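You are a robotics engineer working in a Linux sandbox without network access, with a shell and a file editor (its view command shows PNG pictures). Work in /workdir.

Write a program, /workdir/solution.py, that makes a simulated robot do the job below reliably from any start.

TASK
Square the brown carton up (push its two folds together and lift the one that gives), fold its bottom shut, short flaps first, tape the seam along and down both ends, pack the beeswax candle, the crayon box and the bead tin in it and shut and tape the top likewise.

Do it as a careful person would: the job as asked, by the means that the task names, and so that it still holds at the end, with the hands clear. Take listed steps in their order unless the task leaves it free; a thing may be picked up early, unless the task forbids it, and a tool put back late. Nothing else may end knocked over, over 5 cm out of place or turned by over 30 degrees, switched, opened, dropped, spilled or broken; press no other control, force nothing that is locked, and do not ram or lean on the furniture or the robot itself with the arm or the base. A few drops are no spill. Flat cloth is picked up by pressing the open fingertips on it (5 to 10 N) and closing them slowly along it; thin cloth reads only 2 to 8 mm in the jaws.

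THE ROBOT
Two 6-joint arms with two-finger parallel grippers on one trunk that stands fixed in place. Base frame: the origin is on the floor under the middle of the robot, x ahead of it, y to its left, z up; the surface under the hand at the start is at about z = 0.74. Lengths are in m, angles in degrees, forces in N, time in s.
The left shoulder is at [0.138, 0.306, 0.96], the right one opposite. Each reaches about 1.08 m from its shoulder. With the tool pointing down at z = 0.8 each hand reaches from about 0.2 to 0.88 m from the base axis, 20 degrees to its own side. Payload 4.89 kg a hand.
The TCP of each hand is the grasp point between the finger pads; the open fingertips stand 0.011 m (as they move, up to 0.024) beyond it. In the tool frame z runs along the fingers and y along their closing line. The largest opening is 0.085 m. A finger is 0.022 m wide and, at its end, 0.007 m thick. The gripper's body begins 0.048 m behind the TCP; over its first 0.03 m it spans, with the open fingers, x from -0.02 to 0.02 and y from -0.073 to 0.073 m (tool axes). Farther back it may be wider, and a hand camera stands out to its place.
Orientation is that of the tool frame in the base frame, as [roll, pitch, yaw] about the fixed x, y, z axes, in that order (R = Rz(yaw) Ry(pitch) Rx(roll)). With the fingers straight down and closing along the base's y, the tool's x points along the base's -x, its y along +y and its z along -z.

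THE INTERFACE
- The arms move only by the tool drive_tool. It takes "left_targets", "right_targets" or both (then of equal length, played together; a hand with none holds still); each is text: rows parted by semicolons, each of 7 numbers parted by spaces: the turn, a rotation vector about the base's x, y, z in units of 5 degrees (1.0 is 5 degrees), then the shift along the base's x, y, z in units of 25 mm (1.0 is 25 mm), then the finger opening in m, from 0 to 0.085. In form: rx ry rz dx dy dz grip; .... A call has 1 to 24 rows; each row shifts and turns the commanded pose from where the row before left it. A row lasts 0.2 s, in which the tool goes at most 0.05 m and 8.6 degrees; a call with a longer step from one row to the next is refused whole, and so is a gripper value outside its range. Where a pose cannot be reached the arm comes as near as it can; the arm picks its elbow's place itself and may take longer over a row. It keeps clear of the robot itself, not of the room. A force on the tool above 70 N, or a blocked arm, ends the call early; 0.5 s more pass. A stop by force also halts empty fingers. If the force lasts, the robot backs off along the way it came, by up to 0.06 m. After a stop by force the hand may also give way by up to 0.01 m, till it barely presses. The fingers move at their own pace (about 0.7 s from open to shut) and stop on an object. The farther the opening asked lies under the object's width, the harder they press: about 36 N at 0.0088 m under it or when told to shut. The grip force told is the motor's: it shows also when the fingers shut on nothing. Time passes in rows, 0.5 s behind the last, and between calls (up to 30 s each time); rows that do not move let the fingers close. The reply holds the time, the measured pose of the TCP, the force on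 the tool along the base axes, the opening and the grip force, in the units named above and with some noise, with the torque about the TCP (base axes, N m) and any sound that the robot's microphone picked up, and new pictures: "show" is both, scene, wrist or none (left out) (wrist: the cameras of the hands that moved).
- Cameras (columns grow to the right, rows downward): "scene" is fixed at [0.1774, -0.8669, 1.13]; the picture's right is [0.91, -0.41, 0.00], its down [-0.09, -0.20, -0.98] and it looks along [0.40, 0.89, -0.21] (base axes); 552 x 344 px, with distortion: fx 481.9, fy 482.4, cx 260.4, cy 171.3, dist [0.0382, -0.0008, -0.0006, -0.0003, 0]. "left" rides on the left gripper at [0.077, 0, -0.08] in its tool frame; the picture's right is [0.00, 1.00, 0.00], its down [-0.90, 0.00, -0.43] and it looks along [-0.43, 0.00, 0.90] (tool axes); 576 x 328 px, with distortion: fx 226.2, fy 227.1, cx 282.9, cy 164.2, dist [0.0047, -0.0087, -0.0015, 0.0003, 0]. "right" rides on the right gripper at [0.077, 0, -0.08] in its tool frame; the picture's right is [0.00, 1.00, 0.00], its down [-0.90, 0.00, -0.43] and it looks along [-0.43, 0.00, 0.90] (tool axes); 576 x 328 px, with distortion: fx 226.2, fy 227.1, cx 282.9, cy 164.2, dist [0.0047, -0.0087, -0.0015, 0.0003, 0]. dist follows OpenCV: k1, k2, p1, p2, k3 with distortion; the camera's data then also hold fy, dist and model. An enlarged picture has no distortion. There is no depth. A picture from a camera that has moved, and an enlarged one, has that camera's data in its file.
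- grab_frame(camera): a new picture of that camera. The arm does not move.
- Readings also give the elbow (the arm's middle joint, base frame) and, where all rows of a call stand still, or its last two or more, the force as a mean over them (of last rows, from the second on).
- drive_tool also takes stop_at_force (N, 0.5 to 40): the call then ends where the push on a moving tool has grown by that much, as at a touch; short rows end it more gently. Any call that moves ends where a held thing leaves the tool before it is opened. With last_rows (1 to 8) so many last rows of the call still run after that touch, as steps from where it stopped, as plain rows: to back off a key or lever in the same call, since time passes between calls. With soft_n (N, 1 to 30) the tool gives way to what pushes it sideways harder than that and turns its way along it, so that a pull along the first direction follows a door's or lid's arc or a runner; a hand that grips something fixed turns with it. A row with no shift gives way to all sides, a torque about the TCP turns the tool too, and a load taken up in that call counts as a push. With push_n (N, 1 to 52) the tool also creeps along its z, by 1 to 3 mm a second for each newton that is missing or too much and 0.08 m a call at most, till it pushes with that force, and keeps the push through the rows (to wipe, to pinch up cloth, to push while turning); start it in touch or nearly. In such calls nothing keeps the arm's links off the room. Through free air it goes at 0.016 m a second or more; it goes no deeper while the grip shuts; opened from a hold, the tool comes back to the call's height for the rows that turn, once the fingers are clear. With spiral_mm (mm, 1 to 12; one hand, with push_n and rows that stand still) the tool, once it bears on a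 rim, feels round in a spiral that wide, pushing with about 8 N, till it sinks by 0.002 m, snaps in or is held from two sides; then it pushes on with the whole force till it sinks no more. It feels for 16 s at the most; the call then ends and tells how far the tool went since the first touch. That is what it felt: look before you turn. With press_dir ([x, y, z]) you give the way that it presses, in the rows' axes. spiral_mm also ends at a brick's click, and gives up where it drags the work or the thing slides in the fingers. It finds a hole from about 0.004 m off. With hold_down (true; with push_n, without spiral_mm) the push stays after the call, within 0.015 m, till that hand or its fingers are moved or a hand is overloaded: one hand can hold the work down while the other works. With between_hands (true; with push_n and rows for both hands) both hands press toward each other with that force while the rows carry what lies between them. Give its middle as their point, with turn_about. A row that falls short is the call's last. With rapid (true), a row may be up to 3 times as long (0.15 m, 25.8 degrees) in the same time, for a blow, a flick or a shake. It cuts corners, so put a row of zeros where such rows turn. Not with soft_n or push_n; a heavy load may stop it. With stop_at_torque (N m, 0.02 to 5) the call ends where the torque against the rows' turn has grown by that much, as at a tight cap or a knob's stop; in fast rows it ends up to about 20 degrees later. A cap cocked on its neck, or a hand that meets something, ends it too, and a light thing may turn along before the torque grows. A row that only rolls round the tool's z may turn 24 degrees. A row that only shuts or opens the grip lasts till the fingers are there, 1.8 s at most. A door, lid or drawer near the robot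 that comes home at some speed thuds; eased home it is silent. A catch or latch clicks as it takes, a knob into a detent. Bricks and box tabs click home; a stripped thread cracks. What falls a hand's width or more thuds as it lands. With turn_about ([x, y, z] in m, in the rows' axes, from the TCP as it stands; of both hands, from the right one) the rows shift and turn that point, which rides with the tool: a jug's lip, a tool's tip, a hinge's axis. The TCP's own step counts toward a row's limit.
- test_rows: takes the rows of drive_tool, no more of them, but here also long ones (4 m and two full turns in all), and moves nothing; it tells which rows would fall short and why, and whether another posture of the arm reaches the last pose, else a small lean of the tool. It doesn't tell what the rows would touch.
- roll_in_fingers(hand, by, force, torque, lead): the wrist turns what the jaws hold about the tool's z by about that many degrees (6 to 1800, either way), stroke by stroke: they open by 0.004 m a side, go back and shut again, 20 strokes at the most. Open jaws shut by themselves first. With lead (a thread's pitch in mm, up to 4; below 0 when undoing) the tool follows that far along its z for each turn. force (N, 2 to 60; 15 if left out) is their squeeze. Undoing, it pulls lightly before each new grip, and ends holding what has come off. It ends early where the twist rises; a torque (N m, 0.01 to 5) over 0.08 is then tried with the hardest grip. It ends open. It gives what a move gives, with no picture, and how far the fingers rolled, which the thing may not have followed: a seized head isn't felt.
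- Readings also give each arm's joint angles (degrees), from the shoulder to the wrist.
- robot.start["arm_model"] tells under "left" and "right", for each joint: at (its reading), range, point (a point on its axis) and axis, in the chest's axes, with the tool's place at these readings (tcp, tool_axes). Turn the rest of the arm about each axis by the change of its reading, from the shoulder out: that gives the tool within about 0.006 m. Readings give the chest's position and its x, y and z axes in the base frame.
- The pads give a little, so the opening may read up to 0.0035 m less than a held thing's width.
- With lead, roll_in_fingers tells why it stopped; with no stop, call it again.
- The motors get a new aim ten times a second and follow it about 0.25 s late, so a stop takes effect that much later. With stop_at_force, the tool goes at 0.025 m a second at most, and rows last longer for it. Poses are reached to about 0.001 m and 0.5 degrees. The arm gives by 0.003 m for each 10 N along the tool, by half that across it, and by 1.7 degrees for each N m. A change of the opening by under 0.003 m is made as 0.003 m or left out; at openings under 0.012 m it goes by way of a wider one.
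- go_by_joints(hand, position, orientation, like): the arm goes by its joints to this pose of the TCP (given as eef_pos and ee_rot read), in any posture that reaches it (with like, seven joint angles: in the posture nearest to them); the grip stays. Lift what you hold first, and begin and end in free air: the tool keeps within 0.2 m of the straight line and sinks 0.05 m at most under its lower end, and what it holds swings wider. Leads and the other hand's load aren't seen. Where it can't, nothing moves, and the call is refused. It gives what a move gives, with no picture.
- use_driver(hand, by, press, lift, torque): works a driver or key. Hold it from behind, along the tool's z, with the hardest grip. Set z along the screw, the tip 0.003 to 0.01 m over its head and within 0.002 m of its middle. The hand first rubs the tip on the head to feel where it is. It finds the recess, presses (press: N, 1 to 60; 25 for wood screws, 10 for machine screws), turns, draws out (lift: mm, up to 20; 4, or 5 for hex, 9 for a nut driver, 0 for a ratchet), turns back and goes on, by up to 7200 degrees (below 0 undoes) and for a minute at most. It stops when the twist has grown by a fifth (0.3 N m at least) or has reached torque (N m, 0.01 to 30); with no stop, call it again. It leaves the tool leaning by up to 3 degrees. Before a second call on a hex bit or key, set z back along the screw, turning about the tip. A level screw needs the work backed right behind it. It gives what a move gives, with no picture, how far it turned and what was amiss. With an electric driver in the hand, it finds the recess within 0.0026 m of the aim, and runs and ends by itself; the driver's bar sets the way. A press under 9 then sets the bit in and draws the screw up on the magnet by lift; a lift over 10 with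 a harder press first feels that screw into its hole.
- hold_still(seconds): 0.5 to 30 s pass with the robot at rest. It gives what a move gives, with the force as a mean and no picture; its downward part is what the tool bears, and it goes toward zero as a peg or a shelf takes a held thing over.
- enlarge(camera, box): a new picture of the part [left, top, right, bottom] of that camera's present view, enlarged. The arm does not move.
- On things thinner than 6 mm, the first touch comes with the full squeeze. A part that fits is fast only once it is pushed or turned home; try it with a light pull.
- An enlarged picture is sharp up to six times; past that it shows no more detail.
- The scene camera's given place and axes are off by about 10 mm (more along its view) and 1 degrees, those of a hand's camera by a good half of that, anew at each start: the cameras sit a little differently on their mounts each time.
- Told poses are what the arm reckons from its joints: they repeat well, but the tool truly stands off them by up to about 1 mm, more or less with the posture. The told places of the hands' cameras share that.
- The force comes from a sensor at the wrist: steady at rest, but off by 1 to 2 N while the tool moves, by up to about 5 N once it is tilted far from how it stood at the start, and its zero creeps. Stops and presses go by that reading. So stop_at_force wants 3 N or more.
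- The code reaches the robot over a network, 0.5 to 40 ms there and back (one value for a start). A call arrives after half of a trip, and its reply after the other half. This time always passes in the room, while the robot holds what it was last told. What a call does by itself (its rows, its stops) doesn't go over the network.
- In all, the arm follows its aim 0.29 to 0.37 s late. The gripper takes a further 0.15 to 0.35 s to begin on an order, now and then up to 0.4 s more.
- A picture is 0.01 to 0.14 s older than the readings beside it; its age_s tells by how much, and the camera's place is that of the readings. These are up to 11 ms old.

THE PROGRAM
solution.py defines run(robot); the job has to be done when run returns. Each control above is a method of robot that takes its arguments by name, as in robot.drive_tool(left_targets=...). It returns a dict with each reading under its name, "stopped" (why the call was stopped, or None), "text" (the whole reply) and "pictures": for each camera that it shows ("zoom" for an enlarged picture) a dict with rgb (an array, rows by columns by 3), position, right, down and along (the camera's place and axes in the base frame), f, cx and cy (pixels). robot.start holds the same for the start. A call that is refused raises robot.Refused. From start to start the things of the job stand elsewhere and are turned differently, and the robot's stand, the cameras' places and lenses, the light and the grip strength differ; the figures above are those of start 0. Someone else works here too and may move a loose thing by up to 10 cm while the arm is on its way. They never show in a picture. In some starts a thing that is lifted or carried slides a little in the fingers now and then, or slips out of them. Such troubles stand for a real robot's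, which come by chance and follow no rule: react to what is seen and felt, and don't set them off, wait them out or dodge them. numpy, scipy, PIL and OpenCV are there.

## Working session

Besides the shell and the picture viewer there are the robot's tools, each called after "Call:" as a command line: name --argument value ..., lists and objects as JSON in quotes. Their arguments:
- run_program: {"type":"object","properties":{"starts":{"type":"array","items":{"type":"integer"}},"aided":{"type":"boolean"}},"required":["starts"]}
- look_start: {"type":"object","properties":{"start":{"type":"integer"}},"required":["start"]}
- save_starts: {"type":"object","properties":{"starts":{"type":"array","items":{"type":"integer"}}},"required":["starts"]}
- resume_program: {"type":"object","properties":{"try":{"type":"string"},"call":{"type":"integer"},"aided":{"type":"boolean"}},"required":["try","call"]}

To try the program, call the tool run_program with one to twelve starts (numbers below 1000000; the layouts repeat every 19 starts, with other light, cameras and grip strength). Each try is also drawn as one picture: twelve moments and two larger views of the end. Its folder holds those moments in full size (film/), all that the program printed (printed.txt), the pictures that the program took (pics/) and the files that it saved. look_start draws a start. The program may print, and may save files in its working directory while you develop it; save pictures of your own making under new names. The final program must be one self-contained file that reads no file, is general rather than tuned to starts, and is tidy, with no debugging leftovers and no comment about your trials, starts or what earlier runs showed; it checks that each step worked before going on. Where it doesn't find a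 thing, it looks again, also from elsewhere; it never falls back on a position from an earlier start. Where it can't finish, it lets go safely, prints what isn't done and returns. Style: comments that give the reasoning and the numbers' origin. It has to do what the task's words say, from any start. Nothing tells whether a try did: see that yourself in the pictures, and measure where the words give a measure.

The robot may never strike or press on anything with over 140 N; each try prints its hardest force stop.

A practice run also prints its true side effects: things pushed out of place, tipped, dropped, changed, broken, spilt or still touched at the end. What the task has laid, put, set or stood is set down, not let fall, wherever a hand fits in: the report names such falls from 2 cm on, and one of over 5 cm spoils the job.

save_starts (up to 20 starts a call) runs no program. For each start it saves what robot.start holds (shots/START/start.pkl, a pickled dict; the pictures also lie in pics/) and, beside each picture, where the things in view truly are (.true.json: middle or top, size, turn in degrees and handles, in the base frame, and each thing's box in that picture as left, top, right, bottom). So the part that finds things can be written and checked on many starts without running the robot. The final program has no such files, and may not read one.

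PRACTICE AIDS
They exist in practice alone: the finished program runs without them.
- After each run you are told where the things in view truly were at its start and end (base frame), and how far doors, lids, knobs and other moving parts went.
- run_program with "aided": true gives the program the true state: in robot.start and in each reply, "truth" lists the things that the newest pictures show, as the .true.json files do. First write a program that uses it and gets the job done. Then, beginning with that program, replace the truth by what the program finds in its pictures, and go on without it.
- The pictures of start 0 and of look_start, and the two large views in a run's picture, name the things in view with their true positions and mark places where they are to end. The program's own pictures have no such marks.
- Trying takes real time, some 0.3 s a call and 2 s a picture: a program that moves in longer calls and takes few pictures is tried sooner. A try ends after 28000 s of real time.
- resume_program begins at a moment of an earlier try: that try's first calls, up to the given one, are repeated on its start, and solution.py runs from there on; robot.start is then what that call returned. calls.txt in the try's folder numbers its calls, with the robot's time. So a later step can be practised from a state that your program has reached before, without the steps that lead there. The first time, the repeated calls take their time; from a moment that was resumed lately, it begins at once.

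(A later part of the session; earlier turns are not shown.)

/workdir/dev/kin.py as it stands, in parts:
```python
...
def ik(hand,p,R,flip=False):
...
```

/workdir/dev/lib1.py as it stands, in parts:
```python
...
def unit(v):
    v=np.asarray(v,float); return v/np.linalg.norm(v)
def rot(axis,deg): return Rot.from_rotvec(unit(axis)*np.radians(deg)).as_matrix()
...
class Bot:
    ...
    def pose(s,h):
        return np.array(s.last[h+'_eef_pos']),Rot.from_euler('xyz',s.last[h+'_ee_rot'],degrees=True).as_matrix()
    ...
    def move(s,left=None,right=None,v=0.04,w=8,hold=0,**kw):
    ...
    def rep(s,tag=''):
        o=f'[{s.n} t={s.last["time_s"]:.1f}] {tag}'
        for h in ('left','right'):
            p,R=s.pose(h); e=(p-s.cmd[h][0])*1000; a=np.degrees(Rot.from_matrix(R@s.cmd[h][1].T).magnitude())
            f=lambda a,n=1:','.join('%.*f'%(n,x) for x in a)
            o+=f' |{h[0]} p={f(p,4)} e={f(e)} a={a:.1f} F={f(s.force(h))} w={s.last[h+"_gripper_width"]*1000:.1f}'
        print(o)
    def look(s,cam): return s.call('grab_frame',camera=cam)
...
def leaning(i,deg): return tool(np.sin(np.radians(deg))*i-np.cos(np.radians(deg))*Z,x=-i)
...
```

View /tmp/m.png

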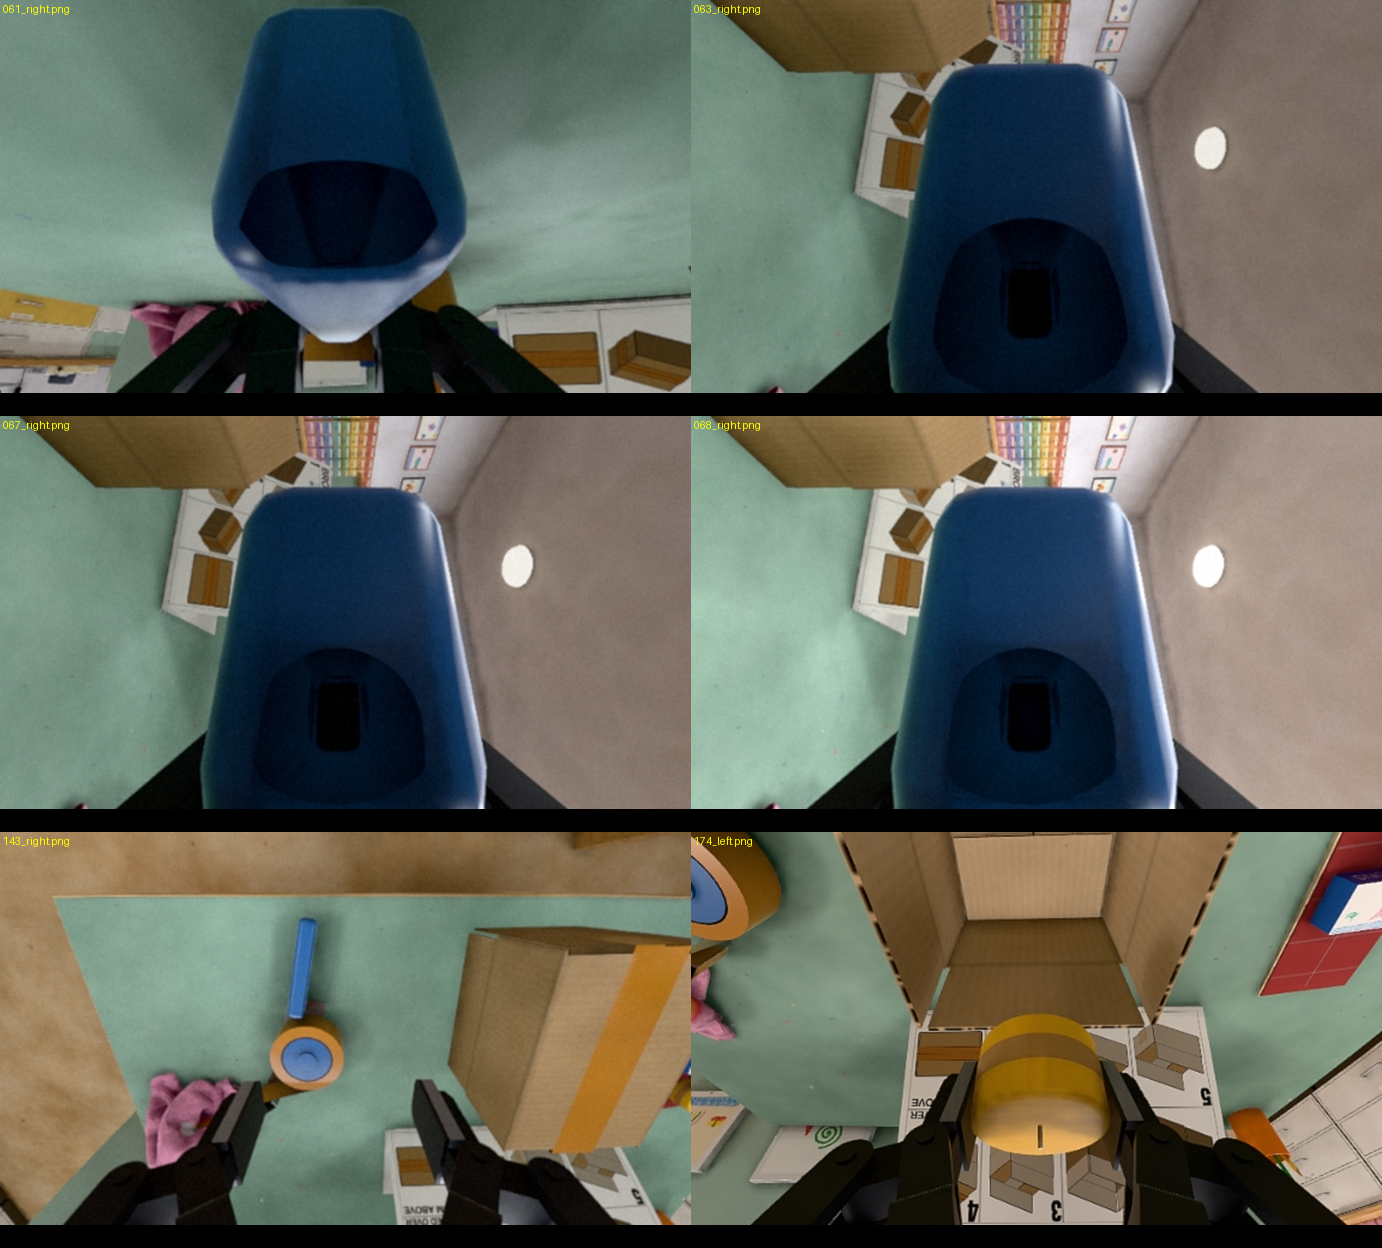

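```bash
cd /workdir; cat > dev/e19.py <<'EOF'
import pickle
def reach_ok(h,p,R):
    k=ik(h,p,R)
    if k is None: return False
    q=k[0]
    return 25<q[2]<150 and abs(q[5])<165 and 25<q[4]<155
def view(h,T,dist,yaw,lean=0):
    base=np.array([0.06,0.42 if h=='left' else -0.42,0.96]); out=unit((T-base)*[1,1,0])
    for extra in range(0,60,5):
        R=rot(np.cross(out,Z),extra)@rot(Z,yaw)@leaning(X,lean)
        p=T-R[:,2]*(dist-0.08)
        if reach_ok(h,p,R): return (p,R,0.085)
    print('no view',h,T); return (p,R,0.085)
def run(robot):
    b=Bot(robot); pics=[]
    def shot(tag,cams=('left','right')):
        for c in cams:
            r=b.look(c); d=dict(r['pictures'][c]); d['tag']=tag; d['cam']=c; d['pose']=b.pose(c); d['truth']=r.get('truth'); d['q']=r[c+'_joint angles']; pics.append(d)
    for c in ('left','right'):
        d=dict(robot.start['pictures'][c]); d['tag']='start'; d['cam']=c; d['pose']=b.pose(c); pics.append(d)
    up=lambda h: (np.array([*b.pose(h)[0][:2],1.17]),leaning(X,10))
    b.move(left=up('left'),right=up('right')); shot('high')
    c=b.truth['brown carton']; u=rot(Z,c['yaw'])@X; mid=np.array(c['centre'])+0.075*u
    gun=np.array(b.truth['blue tape gun']['centre']); it=np.array(b.truth['crayon box']['centre'])
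    d=it-gun; yaw=np.degrees(np.arctan2(d[1],d[0]))-90
    L=(it+mid)/2+0.04*unit(d); Rr=(gun+mid)/2-0.04*unit(d)
    b.move(left=view('left',L,0.42,yaw-60,10),right=view('right',Rr,0.42,yaw+60,10)); shot('v2'); b.rep()
    b.move(left=view('left',L,0.42,yaw+60,0),right=view('right',Rr,0.42,yaw-60,0)); shot('v3'); b.rep()
    b.move(left=view('left',it,0.30,yaw,0),right=view('right',gun,0.32,yaw,0)); shot('near'); b.rep()
    b.move(left=view('left',mid,0.38,yaw,0)); shot('carton',('left',)); b.rep()
    pickle.dump(dict(pics=pics,truth=b.truth),open('survey.pkl','wb'))
EOF
sed -n '1,/^if __name__/p' dev/kin.py | sed '$d' > /tmp/k.py; cat dev/lib1.py /tmp/k.py dev/e19.py > solution.py
```

```text
(no output)
```

Call:
run_program --starts '[8,6]' --aided true

```text
start 8: the program crashed; ended at 2 s after 2 calls; force stops 0; side effects: none; picture: runs/032_start8/film.png
truly, at the start (base frame, m): brown carton middle [0.628, -0.371, 0.742], turned -134.0 degrees; beeswax candle middle [0.846, -0.241, 0.765], turned -34.0 degrees; brown carton inside top [0.596, -0.34, 0.818], turned -134.0 degrees; crayon box middle [0.895, -0.168, 0.763], turned -34.0 degrees; bead tin middle [0.944, -0.094, 0.763], turned -34.0 degrees; blue tape gun middle [0.432, -0.628, 0.769], turned -48.0 degrees; brown carton right wall middle [0.499, -0.504, 0.744], turned to 2.0 degrees (shut 90.0, open 0.0); brown carton back wall middle [0.524, -0.478, 0.751], turned to 178.0 degrees (shut 90.0, open 0.0); brown carton back top flap middle [0.588, -0.54, 0.751], turned to 0.0 degrees (shut 90.0, open 0.0); brown carton right bottom flap middle [0.438, -0.444, 0.744], turned to -0.0 degrees (shut 90.0, open 0.0); brown carton back bottom flap middle [0.46, -0.416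, 0.751], turned to 0.0 degrees (shut 90.0, open 0.0); brown carton front top flap middle [0.692, -0.432, 0.742], turned to 0.0 degrees (shut 90.0, open 0.0); brown carton front bottom flap middle [0.564, -0.309, 0.742], turned to 0.0 degrees (shut 90.0, open 0.0); brown carton left wall middle [0.653, -0.345, 0.748], turned to 2.0 degrees (shut 90.0, open 0.0); brown carton left top flap middle [0.714, -0.405, 0.748], turned to 0.0 degrees (shut 90.0, open 0.0); brown carton left bottom flap middle [0.592, -0.286, 0.748], turned to 0.0 degrees (shut 90.0, open 0.0)
truly, at the end (base frame, m): brown carton middle [0.628, -0.371, 0.742], turned -134.0 degrees; beeswax candle middle [0.846, -0.241, 0.765], turned -34.0 degrees; brown carton inside top [0.596, -0.34, 0.818], turned -134.0 degrees; crayon box middle [0.895, -0.168, 0.763], turned -34.0 degrees; bead tin middle [0.944, -0.094, 0.763], turned -34.0 degrees; blue tape gun middle [0.432, -0.628, 0.769], turned -48.0 degrees; brown carton back wall middle [0.524, -0.478, 0.751], turned to 178.0 degrees (shut 90.0, open 0.0); brown carton right wall middle [0.499, -0.504, 0.744], turned to 2.0 degrees (shut 90.0, open 0.0); brown carton back top flap middle [0.588, -0.54, 0.751], turned to 0.0 degrees (shut 90.0, open 0.0); brown carton back bottom flap middle [0.46, -0.416, 0.751], turned to 0.0 degrees (shut 90.0, open 0.0); brown carton right bottom flap middle [0.438, -0.444, 0.744], turned to -0.0 degrees (shut 90.0, open 0.0)
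truly, parts that move: brown carton right wall turns from 90 (shut) to 0 (open) degrees: 2 at the start, 2 to 2 on the way, 2 at the end; brown carton back wall turns from 90 (shut) to 0 (open) degrees: 178 at the start, 178 to 178 on the way, 178 at the end; brown carton back top flap turns from 90 (shut) to 0 (open) degrees: 0 at the start, 0 to 0 on the way, 0 at the end; brown carton right bottom flap turns from 90 (shut) to 0 (open) degrees: -0 at the start, -0 to -0 on the way, -0 at the end; brown carton back bottom flap turns from 90 (shut) to 0 (open) degrees: 0 at the start, 0 to 0 on the way, 0 at the end; brown carton front top flap turns from 90 (shut) to 0 (open) degrees: 0 at the start, 0 to 0 on the way, 0 at the end; brown carton front bottom flap turns from 90 (shut) to 0 (open) degrees: 0 at the start, 0 to 0 on the way, 0 at the end; brown carton left wall turns from 90 (shut) to 0 (open) degrees: 2 at the start, 2 to 2 on the way, 2 at the end
Traceback (most recent call last):
  File "solution.py", line 258, in run
    b.move(left=up('left'),right=up('right')); shot('high')
                                               ~~~~^^^^^^^^
  File "solution.py", line 254, in shot
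    r=b.look(c); d=dict(r['pictures'][c]); d['tag']=tag; d['cam']=c; d['pose']=b.pose(c); d['truth']=r.get('truth'); d['q']=r[c+'_joint angles']; pics.append(d)
                                                                                                                            ~^^^^^^^^^^^^^^^^^^^
KeyError: 'left_joint angles'

start 6: the program crashed; ended at 2 s after 2 calls; force stops 0; side effects: none; picture: runs/032_start6/film.png
truly, at the start (base frame, m): brown carton middle [0.537, 0.183, 0.742], turned -69.0 degrees; beeswax candle middle [0.616, 0.494, 0.765], turned 119.0 degrees; brown carton inside top [0.496, 0.166, 0.818], turned -69.0 degrees; crayon box middle [0.539, 0.451, 0.763], turned 119.0 degrees; bead tin middle [0.462, 0.408, 0.763], turned 119.0 degrees; brown carton back wall middle [0.592, 0.043, 0.751], turned to 178.0 degrees (shut 90.0, open 0.0); brown carton back bottom flap middle [0.509, 0.011, 0.751], turned to 0.0 degrees (shut 90.0, open 0.0); red project board middle [0.539, 0.451, 0.744], turned 119.0 degrees; brown carton right wall middle [0.605, 0.01, 0.744], turned to 2.0 degrees (shut 90.0, open 0.0); brown carton right bottom flap middle [0.526, -0.021, 0.744], turned to -0.0 degrees (shut 90.0, open 0.0); brown carton back top flap middle [0.675, 0.075, 0.751], turned to 0.0 degrees (shut 90.0, open 0.0); brown carton right top flap middle [0.684, 0.041, 0.744], turned to -0.0 degrees (shut 90.0, open 0.0); brown carton front bottom flap middle [0.455, 0.15, 0.742], turned to 0.0 degrees (shut 90.0, open 0.0); brown carton left wall middle [0.525, 0.215, 0.748], turned to 2.0 degrees (shut 90.0, open 0.0); brown carton left bottom flap middle [0.445, 0.185, 0.748], turned to 0.0 degrees (shut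 90.0, open 0.0); brown carton front top flap middle [0.62, 0.215, 0.742], turned to 0.0 degrees (shut 90.0, open 0.0)
truly, at the end (base frame, m): brown carton middle [0.537, 0.183, 0.742], turned -69.0 degrees; beeswax candle middle [0.616, 0.494, 0.765], turned 119.0 degrees; brown carton inside top [0.496, 0.166, 0.818], turned -69.0 degrees; crayon box middle [0.539, 0.451, 0.763], turned 119.0 degrees; bead tin middle [0.462, 0.408, 0.763], turned 119.0 degrees; brown carton back wall middle [0.592, 0.043, 0.751], turned to 178.0 degrees (shut 90.0, open 0.0); brown carton back bottom flap middle [0.509, 0.011, 0.751], turned to 0.0 degrees (shut 90.0, open 0.0); brown carton right wall middle [0.605, 0.01, 0.744], turned to 2.0 degrees (shut 90.0, open 0.0); brown carton right bottom flap middle [0.526, -0.021, 0.744], turned to -0.0 degrees (shut 90.0, open 0.0); brown carton back top flap middle [0.675, 0.075, 0.751], turned to 0.0 degrees (shut 90.0, open 0.0); brown carton right top flap middle [0.684, 0.041, 0.744], turned to -0.0 degrees (shut 90.0, open 0.0)
truly, parts that move: brown carton back wall turns from 90 (shut) to 0 (open) degrees: 178 at the start, 178 to 178 on the way, 178 at the end; brown carton back bottom flap turns from 90 (shut) to 0 (open) degrees: 0 at the start, 0 to 0 on the way, 0 at the end; brown carton right wall turns from 90 (shut) to 0 (open) degrees: 2 at the start, 2 to 2 on the way, 2 at the end; brown carton right bottom flap turns from 90 (shut) to 0 (open) degrees: -0 at the start, -0 to -0 on the way, -0 at the end; brown carton back top flap turns from 90 (shut) to 0 (open) degrees: 0 at the start, 0 to 0 on the way, 0 at the end; brown carton right top flap turns from 90 (shut) to 0 (open) degrees: -0 at the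 start, -0 to -0 on the way, -0 at the end; brown carton front bottom flap turns from 90 (shut) to 0 (open) degrees: 0 at the start, 0 to 0 on the way, 0 at the end; brown carton left wall turns from 90 (shut) to 0 (open) degrees: 2 at the start, 2 to 2 on the way, 2 at the end
Traceback (most recent call last):
  File "solution.py", line 258, in run
    b.move(left=up('left'),right=up('right')); shot('high')
                                               ~~~~^^^^^^^^
  File "solution.py", line 254, in shot
    r=b.look(c); d=dict(r['pictures'][c]); d['tag']=tag; d['cam']=c; d['pose']=b.pose(c); d['truth']=r.get('truth'); d['q']=r[c+'_joint angles']; pics.append(d)
                                                                                                                            ~^^^^^^^^^^^^^^^^^^^
KeyError: 'left_joint angles'
```

```bash
cd /workdir; ls runs/032* runs/033*
```

```text
runs/032_start6:
calls.txt
film
film.png
pics
printed.txt
solution.py

runs/032_start8:
calls.txt
film
film.png
pics
printed.txt
solution.pyls: cannot access 'runs/033*': No such file or directory
```

```bash
cd /workdir; sed -i "s/; d\['q'\]=r\[c+'_joint angles'\]//" dev/e19.py; cat dev/lib1.py /tmp/k.py dev/e19.py > solution.py
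```

```text
(no output)
```

Call:
run_program --starts '[8,6,13,12,2,3]' --aided true

```text
start 8: the program ran to its end; ended at 14 s after 14 calls; force stops 0; side effects: none; picture: runs/033_start8/film.png
truly, at the start (base frame, m): brown carton middle [0.628, -0.371, 0.742], turned -134.0 degrees; beeswax candle middle [0.846, -0.241, 0.765], turned -34.0 degrees; brown carton inside top [0.596, -0.34, 0.818], turned -134.0 degrees; crayon box middle [0.895, -0.168, 0.763], turned -34.0 degrees; bead tin middle [0.944, -0.094, 0.763], turned -34.0 degrees; blue tape gun middle [0.432, -0.628, 0.769], turned -48.0 degrees; brown carton right wall middle [0.499, -0.504, 0.744], turned to 2.0 degrees (shut 90.0, open 0.0); brown carton back wall middle [0.524, -0.478, 0.751], turned to 178.0 degrees (shut 90.0, open 0.0); brown carton back top flap middle [0.588, -0.54, 0.751], turned to 0.0 degrees (shut 90.0, open 0.0); brown carton right bottom flap middle [0.438, -0.444, 0.744], turned to -0.0 degrees (shut 90.0, open 0.0); brown carton back bottom flap middle [0.46, -0.416, 0.751], turned to 0.0 degrees (shut 90.0, open 0.0); brown carton front top flap middle [0.692, -0.432, 0.742], turned to 0.0 degrees (shut 90.0, open 0.0); brown carton front bottom flap middle [0.564, -0.309, 0.742], turned to 0.0 degrees (shut 90.0, open 0.0); brown carton left wall middle [0.653, -0.345, 0.748], turned to 2.0 degrees (shut 90.0, open 0.0); brown carton left top flap middle [0.714, -0.405, 0.748], turned to 0.0 degrees (shut 90.0, open 0.0); brown carton left bottom flap middle [0.592, -0.286, 0.748], turned to 0.0 degrees (shut 90.0, open 0.0)
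truly, at the end (base frame, m): beeswax candle middle [0.846, -0.241, 0.765], turned -34.0 degrees; brown carton inside top [0.596, -0.34, 0.818], turned -134.0 degrees; crayon box middle [0.895, -0.168, 0.763], turned -34.0 degrees; bead tin middle [0.944, -0.094, 0.763], turned -34.0 degrees; blue tape gun middle [0.432, -0.628, 0.769], turned -48.0 degrees; brown carton front bottom flap middle [0.564, -0.309, 0.742], turned to 0.0 degrees (shut 90.0, open 0.0); brown carton back bottom flap middle [0.46, -0.416, 0.751], turned to 0.0 degrees (shut 90.0, open 0.0); brown carton left bottom flap middle [0.592, -0.286, 0.748], turned to 0.0 degrees (shut 90.0, open 0.0); brown carton right wall middle [0.499, -0.504, 0.744], turned to 2.0 degrees (shut 90.0, open 0.0); brown carton back wall middle [0.524, -0.478, 0.751], turned to 178.0 degrees (shut 90.0, open 0.0); brown carton left wall middle [0.653, -0.345, 0.748], turned to 2.0 degrees (shut 90.0, open 0.0); brown carton back top flap middle [0.588, -0.54, 0.751], turned to 0.0 degrees (shut 90.0, open 0.0); brown carton right bottom flap middle [0.438, -0.444, 0.744], turned to -0.0 degrees (shut 90.0, open 0.0); brown carton front top flap middle [0.692, -0.432, 0.742], turned to 0.0 degrees (shut 90.0, open 0.0); brown carton left top flap middle [0.714, -0.405, 0.748], turned to 0.0 degrees (shut 90.0, open 0.0); pink t-shirt middle [0.392, -0.897, 0.772], its own corners (two of the hem, then the upper outer ends) [[0.301, -0.844, 0.742], [0.353, -0.917, 0.741], [0.392, -0.999, 0.743], [0.431, -0.804, 0.741]], the middle of its top edge [0.483, -0.941, 0.749], 23% lying open
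truly, parts that move: brown carton right wall turns from 90 (shut) to 0 (open) degrees: 2 at the start, 2 to 2 on the way, 2 at the end; brown carton back wall turns from 90 (shut) to 0 (open) degrees: 178 at the start, 178 to 178 on the way, 178 at the end; brown carton back top flap turns from 90 (shut) to 0 (open) degrees: 0 at the start, 0 to 0 on the way, 0 at the end; brown carton right bottom flap turns from 90 (shut) to 0 (open) degrees: -0 at the start, -0 to -0 on the way, -0 at the end; brown carton back bottom flap turns from 90 (shut) to 0 (open) degrees: 0 at the start, 0 to 0 on the way, 0 at the end; brown carton front top flap turns from 90 (shut) to 0 (open) degrees: 0 at the start, 0 to 0 on the way, 0 at the end; brown carton front bottom flap turns from 90 (shut) to 0 (open) degrees: 0 at the start, 0 to 0 on the way, 0 at the end; brown carton left wall turns from 90 (shut) to 0 (open) degrees: 2 at the start, 2 to 2 on the way, 2 at the end
[6 t=4.8]  |l p=0.7184,-0.1509,1.0681 e=0.4,0.5,-0.0 a=0.1 F=-0.9,0.6,1.2 w=85.1 |r p=0.4178,-0.5693,1.0901 e=-0.7,0.5,-0.6 a=0.1 F=-0.7,-0.6,0.2 w=85.1
[9 t=8.7]  |l p=0.7007,-0.2073,1.0807 e=-0.2,-0.5,0.2 a=0.3 F=0.3,0.8,0.3 w=85.1 |r p=0.4760,-0.5551,1.0950 e=0.4,-0.4,-0.9 a=0.2 F=-0.4,-1.3,-0.7 w=85.1
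[12 t=10.9]  |l p=0.8338,-0.1245,0.9697 e=0.3,0.2,-0.0 a=0.3 F=-0.5,1.2,1.1 w=85.1 |r p=0.4321,-0.6283,1.0073 e=0.1,-0.3,-1.7 a=0.5 F=-1.1,-0.3,0.2 w=85.1
[14 t=13.6]  |l p=0.5361,-0.3591,1.0312 e=0.7,-0.4,-0.6 a=0.3 F=0.0,0.4,0.9 w=85.1 |r p=0.4320,-0.6286,1.0073 e=0.0,-0.6,-1.7 a=0.2 F=-0.9,-0.2,-0.1 w=85.1

start 6: the program crashed; ended at 2 s after 3 calls; force stops 0; side effects: none; picture: runs/033_start6/film.png
truly, at the start (base frame, m): brown carton middle [0.537, 0.183, 0.742], turned -69.0 degrees; beeswax candle middle [0.616, 0.494, 0.765], turned 119.0 degrees; brown carton inside top [0.496, 0.166, 0.818], turned -69.0 degrees; crayon box middle [0.539, 0.451, 0.763], turned 119.0 degrees; bead tin middle [0.462, 0.408, 0.763], turned 119.0 degrees; brown carton back wall middle [0.592, 0.043, 0.751], turned to 178.0 degrees (shut 90.0, open 0.0); brown carton back bottom flap middle [0.509, 0.011, 0.751], turned to 0.0 degrees (shut 90.0, open 0.0); red project board middle [0.539, 0.451, 0.744], turned 119.0 degrees; brown carton right wall middle [0.605, 0.01, 0.744], turned to 2.0 degrees (shut 90.0, open 0.0); brown carton right bottom flap middle [0.526, -0.021, 0.744], turned to -0.0 degrees (shut 90.0, open 0.0); brown carton back top flap middle [0.675, 0.075, 0.751], turned to 0.0 degrees (shut 90.0, open 0.0); brown carton right top flap middle [0.684, 0.041, 0.744], turned to -0.0 degrees (shut 90.0, open 0.0); brown carton front bottom flap middle [0.455, 0.15, 0.742], turned to 0.0 degrees (shut 90.0, open 0.0); brown carton left wall middle [0.525, 0.215, 0.748], turned to 2.0 degrees (shut 90.0, open 0.0); brown carton left bottom flap middle [0.445, 0.185, 0.748], turned to 0.0 degrees (shut 90.0, open 0.0); brown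 carton front top flap middle [0.62, 0.215, 0.742], turned to 0.0 degrees (shut 90.0, open 0.0)
truly, at the end (base frame, m): brown carton middle [0.537, 0.183, 0.742], turned -69.0 degrees; beeswax candle middle [0.616, 0.494, 0.765], turned 119.0 degrees; brown carton inside top [0.496, 0.166, 0.818], turned -69.0 degrees; crayon box middle [0.539, 0.451, 0.763], turned 119.0 degrees; bead tin middle [0.462, 0.408, 0.763], turned 119.0 degrees; brown carton back wall middle [0.592, 0.043, 0.751], turned to 178.0 degrees (shut 90.0, open 0.0); brown carton back bottom flap middle [0.509, 0.011, 0.751], turned to 0.0 degrees (shut 90.0, open 0.0); brown carton right wall middle [0.605, 0.01, 0.744], turned to 2.0 degrees (shut 90.0, open 0.0); brown carton right bottom flap middle [0.526, -0.021, 0.744], turned to -0.0 degrees (shut 90.0, open 0.0); brown carton back top flap middle [0.675, 0.075, 0.751], turned to 0.0 degrees (shut 90.0, open 0.0); brown carton right top flap middle [0.684, 0.041, 0.744], turned to -0.0 degrees (shut 90.0, open 0.0)
truly, parts that move: brown carton back wall turns from 90 (shut) to 0 (open) degrees: 178 at the start, 178 to 178 on the way, 178 at the end; brown carton back bottom flap turns from 90 (shut) to 0 (open) degrees: 0 at the start, 0 to 0 on the way, 0 at the end; brown carton right wall turns from 90 (shut) to 0 (open) degrees: 2 at the start, 2 to 2 on the way, 2 at the end; brown carton right bottom flap turns from 90 (shut) to 0 (open) degrees: -0 at the start, -0 to -0 on the way, -0 at the end; brown carton back top flap turns from 90 (shut) to 0 (open) degrees: 0 at the start, 0 to 0 on the way, 0 at the end; brown carton right top flap turns from 90 (shut) to 0 (open) degrees: -0 at the start, -0 to -0 on the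 way, -0 at the end; brown carton front bottom flap turns from 90 (shut) to 0 (open) degrees: 0 at the start, 0 to 0 on the way, 0 at the end; brown carton left wall turns from 90 (shut) to 0 (open) degrees: 2 at the start, 2 to 2 on the way, 2 at the end
Traceback (most recent call last):
  File "solution.py", line 260, in run
    gun=np.array(b.truth['blue tape gun']['centre']); it=np.array(b.truth['crayon box']['centre'])
                 ~~~~~~~^^^^^^^^^^^^^^^^^
KeyError: 'blue tape gun'

start 13: the program ran to its end; ended at 14 s after 14 calls; force stops 0; side effects: none; picture: runs/033_start13/film.png
truly, at the start (base frame, m): brown carton middle [0.79, -0.088, 0.742], turned -124.0 degrees; beeswax candle middle [1.005, 0.036, 0.765], turned -9.0 degrees; brown carton inside top [0.753, -0.064, 0.818], turned -124.0 degrees; crayon box middle [1.018, 0.123, 0.763], turned -9.0 degrees; bead tin middle [1.031, 0.21, 0.763], turned -9.0 degrees; brown carton right bottom flap middle [0.617, -0.196, 0.744], turned to -0.0 degrees (shut 90.0, open 0.0); brown carton back bottom flap middle [0.633, -0.164, 0.751], turned to 0.0 degrees (shut 90.0, open 0.0); blue tape gun middle [0.545, -0.357, 0.769], turned -46.0 degrees; brown carton back wall middle [0.707, -0.213, 0.751], turned to 178.0 degrees (shut 90.0, open 0.0); brown carton front bottom flap middle [0.716, -0.039, 0.742], turned to 0.0 degrees (shut 90.0, open 0.0); brown carton back top flap middle [0.781, -0.262, 0.751], turned to 0.0 degrees (shut 90.0, open 0.0); brown carton left bottom flap middle [0.739, -0.012, 0.748], turned to 0.0 degrees (shut 90.0, open 0.0); brown carton left wall middle [0.809, -0.059, 0.748], turned to 2.0 degrees (shut 90.0, open 0.0); brown carton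 front top flap middle [0.864, -0.138, 0.742], turned to 0.0 degrees (shut 90.0, open 0.0); brown carton left top flap middle [0.88, -0.106, 0.748], turned to 0.0 degrees (shut 90.0, open 0.0)
truly, at the end (base frame, m): beeswax candle middle [1.005, 0.036, 0.765], turned -9.0 degrees; brown carton inside top [0.753, -0.064, 0.818], turned -124.0 degrees; crayon box middle [1.018, 0.123, 0.763], turned -9.0 degrees; bead tin middle [1.031, 0.21, 0.763], turned -9.0 degrees; blue tape gun middle [0.545, -0.357, 0.769], turned -46.0 degrees; brown carton back bottom flap middle [0.633, -0.164, 0.751], turned to 0.0 degrees (shut 90.0, open 0.0); brown carton back wall middle [0.707, -0.213, 0.751], turned to 178.0 degrees (shut 90.0, open 0.0); brown carton front bottom flap middle [0.716, -0.039, 0.742], turned to 0.0 degrees (shut 90.0, open 0.0); brown carton left bottom flap middle [0.739, -0.012, 0.748], turned to 0.0 degrees (shut 90.0, open 0.0); brown carton left wall middle [0.809, -0.059, 0.748], turned to 2.0 degrees (shut 90.0, open 0.0); brown carton right bottom flap middle [0.617, -0.196, 0.744], turned to -0.0 degrees (shut 90.0, open 0.0); brown carton right wall middle [0.688, -0.243, 0.744], turned to 2.0 degrees (shut 90.0, open 0.0); brown carton back top flap middle [0.781, -0.262, 0.751], turned to 0.0 degrees (shut 90.0, open 0.0); brown carton front top flap middle [0.864, -0.138, 0.742], turned to 0.0 degrees (shut 90.0, open 0.0); brown carton left top flap middle [0.88, -0.106, 0.748], turned to 0.0 degrees (shut 90.0, open 0.0); brown carton right top flap middle [0.759, -0.29, 0.744], turned to -0.0 degrees (shut 90.0, open 0.0)
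truly, parts that move: brown carton right bottom flap turns from 90 (shut) to 0 (open) degrees: -0 at the start, -0 to -0 on the way, -0 at the end; brown carton back bottom flap turns from 90 (shut) to 0 (open) degrees: 0 at the start, 0 to 0 on the way, 0 at the end; brown carton back wall turns from 90 (shut) to 0 (open) degrees: 178 at the start, 178 to 178 on the way, 178 at the end; brown carton front bottom flap turns from 90 (shut) to 0 (open) degrees: 0 at the start, 0 to 0 on the way, 0 at the end; brown carton back top flap turns from 90 (shut) to 0 (open) degrees: 0 at the start, 0 to 0 on the way, 0 at the end; brown carton left bottom flap turns from 90 (shut) to 0 (open) degrees: 0 at the start, 0 to 0 on the way, 0 at the end; brown carton left wall turns from 90 (shut) to 0 (open) degrees: 2 at the start, 2 to 2 on the way, 2 at the end; brown carton front top flap turns from 90 (shut) to 0 (open) degrees: 0 at the start, 0 to 0 on the way, 0 at the end
[6 t=5.2]  |l p=0.8731,0.0965,1.0805 e=-0.5,-0.5,0.5 a=0.2 F=-0.1,1.6,-0.5 w=85.2 |r p=0.5626,-0.2987,1.0905 e=1.1,-0.9,-0.2 a=0.3 F=-0.2,-0.6,0.2 w=85.2
[9 t=9.2]  |l p=0.8318,0.0521,1.0805 e=0.2,-0.6,-0.1 a=0.1 F=0.1,0.9,-0.2 w=85.2 |r p=0.6197,-0.2820,1.0951 e=1.2,0.1,-0.8 a=0.2 F=-0.4,-0.2,0.1 w=85.2
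[12 t=11.5]  |l p=0.9459,0.1449,0.9685 e=-0.2,-0.4,-1.2 a=0.4 F=-0.4,0.3,0.6 w=85.2 |r p=0.5465,-0.3575,1.0078 e=1.5,-0.5,-1.2 a=0.2 F=-0.2,0.3,0.0 w=85.2
[14 t=14.2]  |l p=0.7082,-0.1168,1.0366 e=0.3,0.1,-0.8 a=0.2 F=0.3,0.9,-0.6 w=85.2 |r p=0.5464,-0.3575,1.0078 e=1.4,-0.5,-1.2 a=0.1 F=0.1,-0.3,0.0 w=85.2

start 12: the program ran to its end; ended at 14 s after 14 calls; force stops 0; side effects: none; picture: runs/033_start12/film.png
truly, at the start (base frame, m): brown carton middle [0.552, 0.066, 0.742], turned -73.0 degrees; beeswax candle middle [0.5, 0.478, 0.765], turned -137.0 degrees; brown carton inside top [0.51, 0.053, 0.818], turned -73.0 degrees; crayon box middle [0.559, 0.413, 0.763], turned -137.0 degrees; bead tin middle [0.619, 0.348, 0.763], turned -137.0 degrees; brown carton back wall middle [0.596, -0.077, 0.751], turned to 178.0 degrees (shut 90.0, open 0.0); brown carton back bottom flap middle [0.511, -0.103, 0.751], turned to 0.0 degrees (shut 90.0, open 0.0); brown carton back top flap middle [0.681, -0.051, 0.751], turned to 0.0 degrees (shut 90.0, open 0.0); brown carton left wall middle [0.542, 0.1, 0.748], turned to 2.0 degrees (shut 90.0, open 0.0); brown carton front bottom flap middle [0.467, 0.041, 0.742], turned to 0.0 degrees (shut 90.0, open 0.0); brown carton left bottom flap middle [0.461, 0.075, 0.748], turned to 0.0 degrees (shut 90.0, open 0.0); brown carton front top flap middle [0.637, 0.092, 0.742], turned to 0.0 degrees (shut 90.0, open 0.0); brown carton left top flap middle [0.623, 0.125, 0.748], turned to 0.0 degrees (shut 90.0, open 0.0); blue tape gun middle [0.615, -0.254, 0.769], turned 5.0 degrees; red project board middle [0.559, 0.413, 0.744], turned -137.0 degrees; leaflet middle [0.878, 0.19, 0.873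], turned -70.0 degrees
truly, at the end (base frame, m): brown carton middle [0.552, 0.066, 0.742], turned -73.0 degrees; beeswax candle middle [0.5, 0.478, 0.765], turned -137.0 degrees; brown carton inside top [0.51, 0.053, 0.818], turned -73.0 degrees; crayon box middle [0.559, 0.413, 0.763], turned -137.0 degrees; bead tin middle [0.619, 0.348, 0.763], turned -137.0 degrees; blue tape gun middle [0.615, -0.254, 0.769], turned 5.0 degrees; brown carton right wall middle [0.606, -0.111, 0.744], turned to 2.0 degrees (shut 90.0, open 0.0); brown carton back wall middle [0.596, -0.077, 0.751], turned to 178.0 degrees (shut 90.0, open 0.0); brown carton right bottom flap middle [0.525, -0.135, 0.744], turned to -0.0 degrees (shut 90.0, open 0.0); brown carton back bottom flap middle [0.511, -0.103, 0.751], turned to 0.0 degrees (shut 90.0, open 0.0); brown carton back top flap middle [0.681, -0.051, 0.751], turned to 0.0 degrees (shut 90.0, open 0.0); brown carton left wall middle [0.542, 0.1, 0.748], turned to 2.0 degrees (shut 90.0, open 0.0); brown carton front bottom flap middle [0.467, 0.041, 0.742], turned to 0.0 degrees (shut 90.0, open 0.0); brown carton front top flap middle [0.637, 0.092, 0.742], turned to 0.0 degrees (shut 90.0, open 0.0); brown carton left bottom flap middle [0.461, 0.075, 0.748], turned to 0.0 degrees (shut 90.0, open 0.0); brown carton left top flap middle [0.623, 0.125, 0.748], turned to 0.0 degrees (shut 90.0, open 0.0)
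truly, parts that move: brown carton back wall turns from 90 (shut) to 0 (open) degrees: 178 at the start, 178 to 178 on the way, 178 at the end; brown carton back bottom flap turns from 90 (shut) to 0 (open) degrees: 0 at the start, 0 to 0 on the way, 0 at the end; brown carton back top flap turns from 90 (shut) to 0 (open) degrees: 0 at the start, 0 to 0 on the way, 0 at the end; brown carton left wall turns from 90 (shut) to 0 (open) degrees: 2 at the start, 2 to 2 on the way, 2 at the end; brown carton front bottom flap turns from 90 (shut) to 0 (open) degrees: 0 at the start, 0 to 0 on the way, 0 at the end; brown carton left bottom flap turns from 90 (shut) to 0 (open) degrees: 0 at the start, 0 to 0 on the way, 0 at the end; brown carton front top flap turns from 90 (shut) to 0 (open) degrees: 0 at the start, 0 to 0 on the way, 0 at the end; brown carton left top flap turns from 90 (shut) to 0 (open) degrees: 0 at the start, 0 to 0 on the way, 0 at the end
[6 t=4.2]  |l p=0.5288,0.2925,1.0871 e=-0.6,0.5,0.1 a=0.3 F=-0.2,0.2,0.3 w=85.1 |r p=0.5723,-0.2236,1.0911 e=-0.4,-0.5,0.4 a=0.2 F=-0.6,-0.1,-0.2 w=85.1
[9 t=8.3]  |l p=0.5625,0.2444,1.0920 e=-0.6,0.9,-0.1 a=0.2 F=-0.1,0.7,0.2 w=85.1 |r p=0.5978,-0.1706,1.0959 e=-0.0,-0.9,0.0 a=0.3 F=-0.1,-0.8,-0.1 w=85.1
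[12 t=10.6]  |l p=0.5584,0.4142,0.9833 e=-0.6,1.2,0.3 a=0.4 F=0.3,-0.8,0.2 w=85.1 |r p=0.6151,-0.2546,1.0089 e=0.1,-0.6,-0.1 a=0.3 F=-0.6,0.1,0.2 w=85.1
[14 t=13.6]  |l p=0.5739,-0.0056,1.0428 e=-0.0,0.1,0.8 a=0.3 F=-0.5,0.5,0.0 w=85.1 |r p=0.6149,-0.2546,1.0088 e=-0.1,-0.6,-0.2 a=0.3 F=0.3,0.2,-0.2 w=85.1

start 2: the program crashed; ended at 2 s after 3 calls; force stops 0; side effects: none; picture: runs/033_start2/film.png
truly, at the start (base frame, m): brown carton middle [0.644, 0.095, 0.742], turned -68.0 degrees; beeswax candle middle [0.725, 0.379, 0.765], turned 108.0 degrees; brown carton inside top [0.603, 0.078, 0.818], turned -68.0 degrees; crayon box middle [0.641, 0.352, 0.763], turned 108.0 degrees; bead tin middle [0.557, 0.324, 0.763], turned 108.0 degrees; brown carton front bottom flap middle [0.562, 0.061, 0.742], turned to 0.0 degrees (shut 90.0, open 0.0); brown carton back bottom flap middle [0.619, -0.078, 0.751], turned to 0.0 degrees (shut 90.0, open 0.0); brown carton left bottom flap middle [0.552, 0.095, 0.748], turned to 0.0 degrees (shut 90.0, open 0.0); brown carton right bottom flap middle [0.636, -0.109, 0.744], turned to -0.0 degrees (shut 90.0, open 0.0); brown carton back wall middle [0.701, -0.044, 0.751], turned to 178.0 degrees (shut 90.0, open 0.0); brown carton left wall middle [0.631, 0.127, 0.748], turned to 2.0 degrees (shut 90.0, open 0.0); red project board middle [0.641, 0.352, 0.744], turned 108.0 degrees; brown carton left top flap middle [0.71, 0.16, 0.748], turned to 0.0 degrees (shut 90.0, open 0.0); brown carton front top flap middle [0.727, 0.129, 0.742], turned to 0.0 degrees (shut 90.0, open 0.0); brown carton back top flap middle [0.784, -0.01, 0.751], turned to 0.0 degrees (shut 90.0, open 0.0); brown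 carton right top flap middle [0.793, -0.044, 0.744], turned to -0.0 degrees (shut 90.0, open 0.0)
truly, at the end (base frame, m): brown carton middle [0.644, 0.095, 0.742], turned -68.0 degrees; beeswax candle middle [0.725, 0.379, 0.765], turned 108.0 degrees; brown carton inside top [0.603, 0.078, 0.818], turned -68.0 degrees; crayon box middle [0.641, 0.352, 0.763], turned 108.0 degrees; bead tin middle [0.557, 0.324, 0.763], turned 108.0 degrees; brown carton back bottom flap middle [0.619, -0.078, 0.751], turned to 0.0 degrees (shut 90.0, open 0.0); brown carton left bottom flap middle [0.552, 0.095, 0.748], turned to 0.0 degrees (shut 90.0, open 0.0); brown carton front bottom flap middle [0.562, 0.061, 0.742], turned to 0.0 degrees (shut 90.0, open 0.0); brown carton back wall middle [0.701, -0.044, 0.751], turned to 178.0 degrees (shut 90.0, open 0.0); brown carton left wall middle [0.631, 0.127, 0.748], turned to 2.0 degrees (shut 90.0, open 0.0); brown carton right bottom flap middle [0.636, -0.109, 0.744], turned to -0.0 degrees (shut 90.0, open 0.0)
truly, parts that move: brown carton front bottom flap turns from 90 (shut) to 0 (open) degrees: 0 at the start, 0 to 0 on the way, 0 at the end; brown carton back bottom flap turns from 90 (shut) to 0 (open) degrees: 0 at the start, 0 to 0 on the way, 0 at the end; brown carton left bottom flap turns from 90 (shut) to 0 (open) degrees: 0 at the start, 0 to 0 on the way, 0 at the end; brown carton right bottom flap turns from 90 (shut) to 0 (open) degrees: -0 at the start, -0 to -0 on the way, -0 at the end; brown carton back wall turns from 90 (shut) to 0 (open) degrees: 178 at the start, 178 to 178 on the way, 178 at the end; brown carton left wall turns from 90 (shut) to 0 (open) degrees: 2 at the start, 2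 to 2 on the way, 2 at the end; brown carton left top flap turns from 90 (shut) to 0 (open) degrees: 0 at the start, 0 to 0 on the way, 0 at the end; brown carton front top flap turns from 90 (shut) to 0 (open) degrees: 0 at the start, 0 to 0 on the way, 0 at the end
Traceback (most recent call last):
  File "solution.py", line 260, in run
    gun=np.array(b.truth['blue tape gun']['centre']); it=np.array(b.truth['crayon box']['centre'])
                 ~~~~~~~^^^^^^^^^^^^^^^^^
KeyError: 'blue tape gun'

start 3: the program ran to its end; ended at 16 s after 14 calls; force stops 0; side effects: none; picture: runs/033_start3/film.png
truly, at the start (base frame, m): brown carton middle [0.686, 0.165, 0.742], turned -118.0 degrees; beeswax candle middle [0.698, 0.406, 0.765], turned -91.0 degrees; brown carton inside top [0.647, 0.186, 0.818], turned -118.0 degrees; crayon box middle [0.786, 0.404, 0.763], turned -91.0 degrees; bead tin middle [0.873, 0.402, 0.763], turned -91.0 degrees; brown carton back bottom flap middle [0.537, 0.075, 0.751], turned to 0.0 degrees (shut 90.0, open 0.0); brown carton back wall middle [0.615, 0.033, 0.751], turned to 178.0 degrees (shut 90.0, open 0.0); brown carton right bottom flap middle [0.524, 0.042, 0.744], turned to -0.0 degrees (shut 90.0, open 0.0); brown carton back top flap middle [0.694, -0.009, 0.751], turned to 0.0 degrees (shut 90.0, open 0.0); brown carton front bottom flap middle [0.608, 0.207, 0.742], turned to 0.0 degrees (shut 90.0, open 0.0); brown carton left bottom flap middle [0.628, 0.236, 0.748], turned to 0.0 degrees (shut 90.0, open 0.0); brown carton left wall middle [0.703, 0.196, 0.748], turned to 2.0 degrees (shut 90.0, open 0.0); brown carton front top flap middle [0.764, 0.123, 0.742], turned to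 0.0 degrees (shut 90.0, open 0.0); brown carton left top flap middle [0.778, 0.156, 0.748], turned to 0.0 degrees (shut 90.0, open 0.0); blue tape gun middle [0.642, -0.238, 0.769], turned -13.0 degrees; red project board middle [0.786, 0.404, 0.744], turned -91.0 degrees
truly, at the end (base frame, m): brown carton middle [0.686, 0.165, 0.742], turned -118.0 degrees; beeswax candle middle [0.698, 0.406, 0.765], turned -91.0 degrees; brown carton inside top [0.647, 0.186, 0.818], turned -118.0 degrees; crayon box middle [0.786, 0.404, 0.763], turned -91.0 degrees; bead tin middle [0.873, 0.402, 0.763], turned -91.0 degrees; blue tape gun middle [0.642, -0.238, 0.769], turned -13.0 degrees; brown carton back wall middle [0.615, 0.033, 0.751], turned to 178.0 degrees (shut 90.0, open 0.0); brown carton left wall middle [0.703, 0.196, 0.748], turned to 2.0 degrees (shut 90.0, open 0.0); brown carton back top flap middle [0.694, -0.009, 0.751], turned to 0.0 degrees (shut 90.0, open 0.0); brown carton back bottom flap middle [0.537, 0.075, 0.751], turned to 0.0 degrees (shut 90.0, open 0.0); brown carton right wall middle [0.599, 0.002, 0.744], turned to 2.0 degrees (shut 90.0, open 0.0); brown carton front top flap middle [0.764, 0.123, 0.742], turned to 0.0 degrees (shut 90.0, open 0.0); brown carton front bottom flap middle [0.608, 0.207, 0.742], turned to 0.0 degrees (shut 90.0, open 0.0); brown carton left top flap middle [0.778, 0.156, 0.748], turned to 0.0 degrees (shut 90.0, open 0.0); brown carton left bottom flap middle [0.628, 0.236, 0.748], turned to 0.0 degrees (shut 90.0, open 0.0); brown carton right top flap middle [0.674, -0.038, 0.744], turned to -0.0 degrees (shut 90.0, open 0.0)
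truly, parts that move: brown carton back bottom flap turns from 90 (shut) to 0 (open) degrees: 0 at the start, 0 to 0 on the way, 0 at the end; brown carton back wall turns from 90 (shut) to 0 (open) degrees: 178 at the start, 178 to 178 on the way, 178 at the end; brown carton right bottom flap turns from 90 (shut) to 0 (open) degrees: -0 at the start, -0 to -0 on the way, -0 at the end; brown carton back top flap turns from 90 (shut) to 0 (open) degrees: 0 at the start, 0 to 0 on the way, 0 at the end; brown carton front bottom flap turns from 90 (shut) to 0 (open) degrees: 0 at the start, 0 to 0 on the way, 0 at the end; brown carton left bottom flap turns from 90 (shut) to 0 (open) degrees: 0 at the start, 0 to 0 on the way, 0 at the end; brown carton left wall turns from 90 (shut) to 0 (open) degrees: 2 at the start, 2 to 2 on the way, 2 at the end; brown carton front top flap turns from 90 (shut) to 0 (open) degrees: 0 at the start, 0 to 0 on the way, 0 at the end
[6 t=5.2]  |l p=0.7093,0.3483,1.0877 e=-0.2,1.5,0.7 a=0.3 F=-0.2,-0.4,-0.4 w=85.1 |r p=0.5973,-0.1518,1.0911 e=-0.3,0.3,0.4 a=0.4 F=0.6,-0.7,0.0 w=85.1
[9 t=9.9]  |l p=0.7276,0.2908,1.0927 e=0.5,0.4,0.6 a=0.2 F=0.0,0.6,-0.3 w=85.1 |r p=0.6370,-0.1090,1.0957 e=-0.6,-0.4,-0.2 a=0.5 F=0.1,-0.4,-0.3 w=85.1
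[12 t=12.2]  |l p=0.7864,0.4047,0.9833 e=0.4,0.7,0.3 a=0.1 F=-0.6,-0.1,-0.3 w=85.1 |r p=0.6416,-0.2384,1.0091 e=-0.4,-0.4,0.1 a=0.3 F=0.1,-0.4,-0.2 w=85.1
[14 t=15.6]  |l p=0.6521,0.1004,1.0425 e=1.3,1.6,0.5 a=0.1 F=-0.5,0.1,-0.5 w=85.1 |r p=0.6415,-0.2384,1.0088 e=-0.5,-0.4,-0.2 a=0.2 F=0.5,-0.2,-0.4 w=85.1
```

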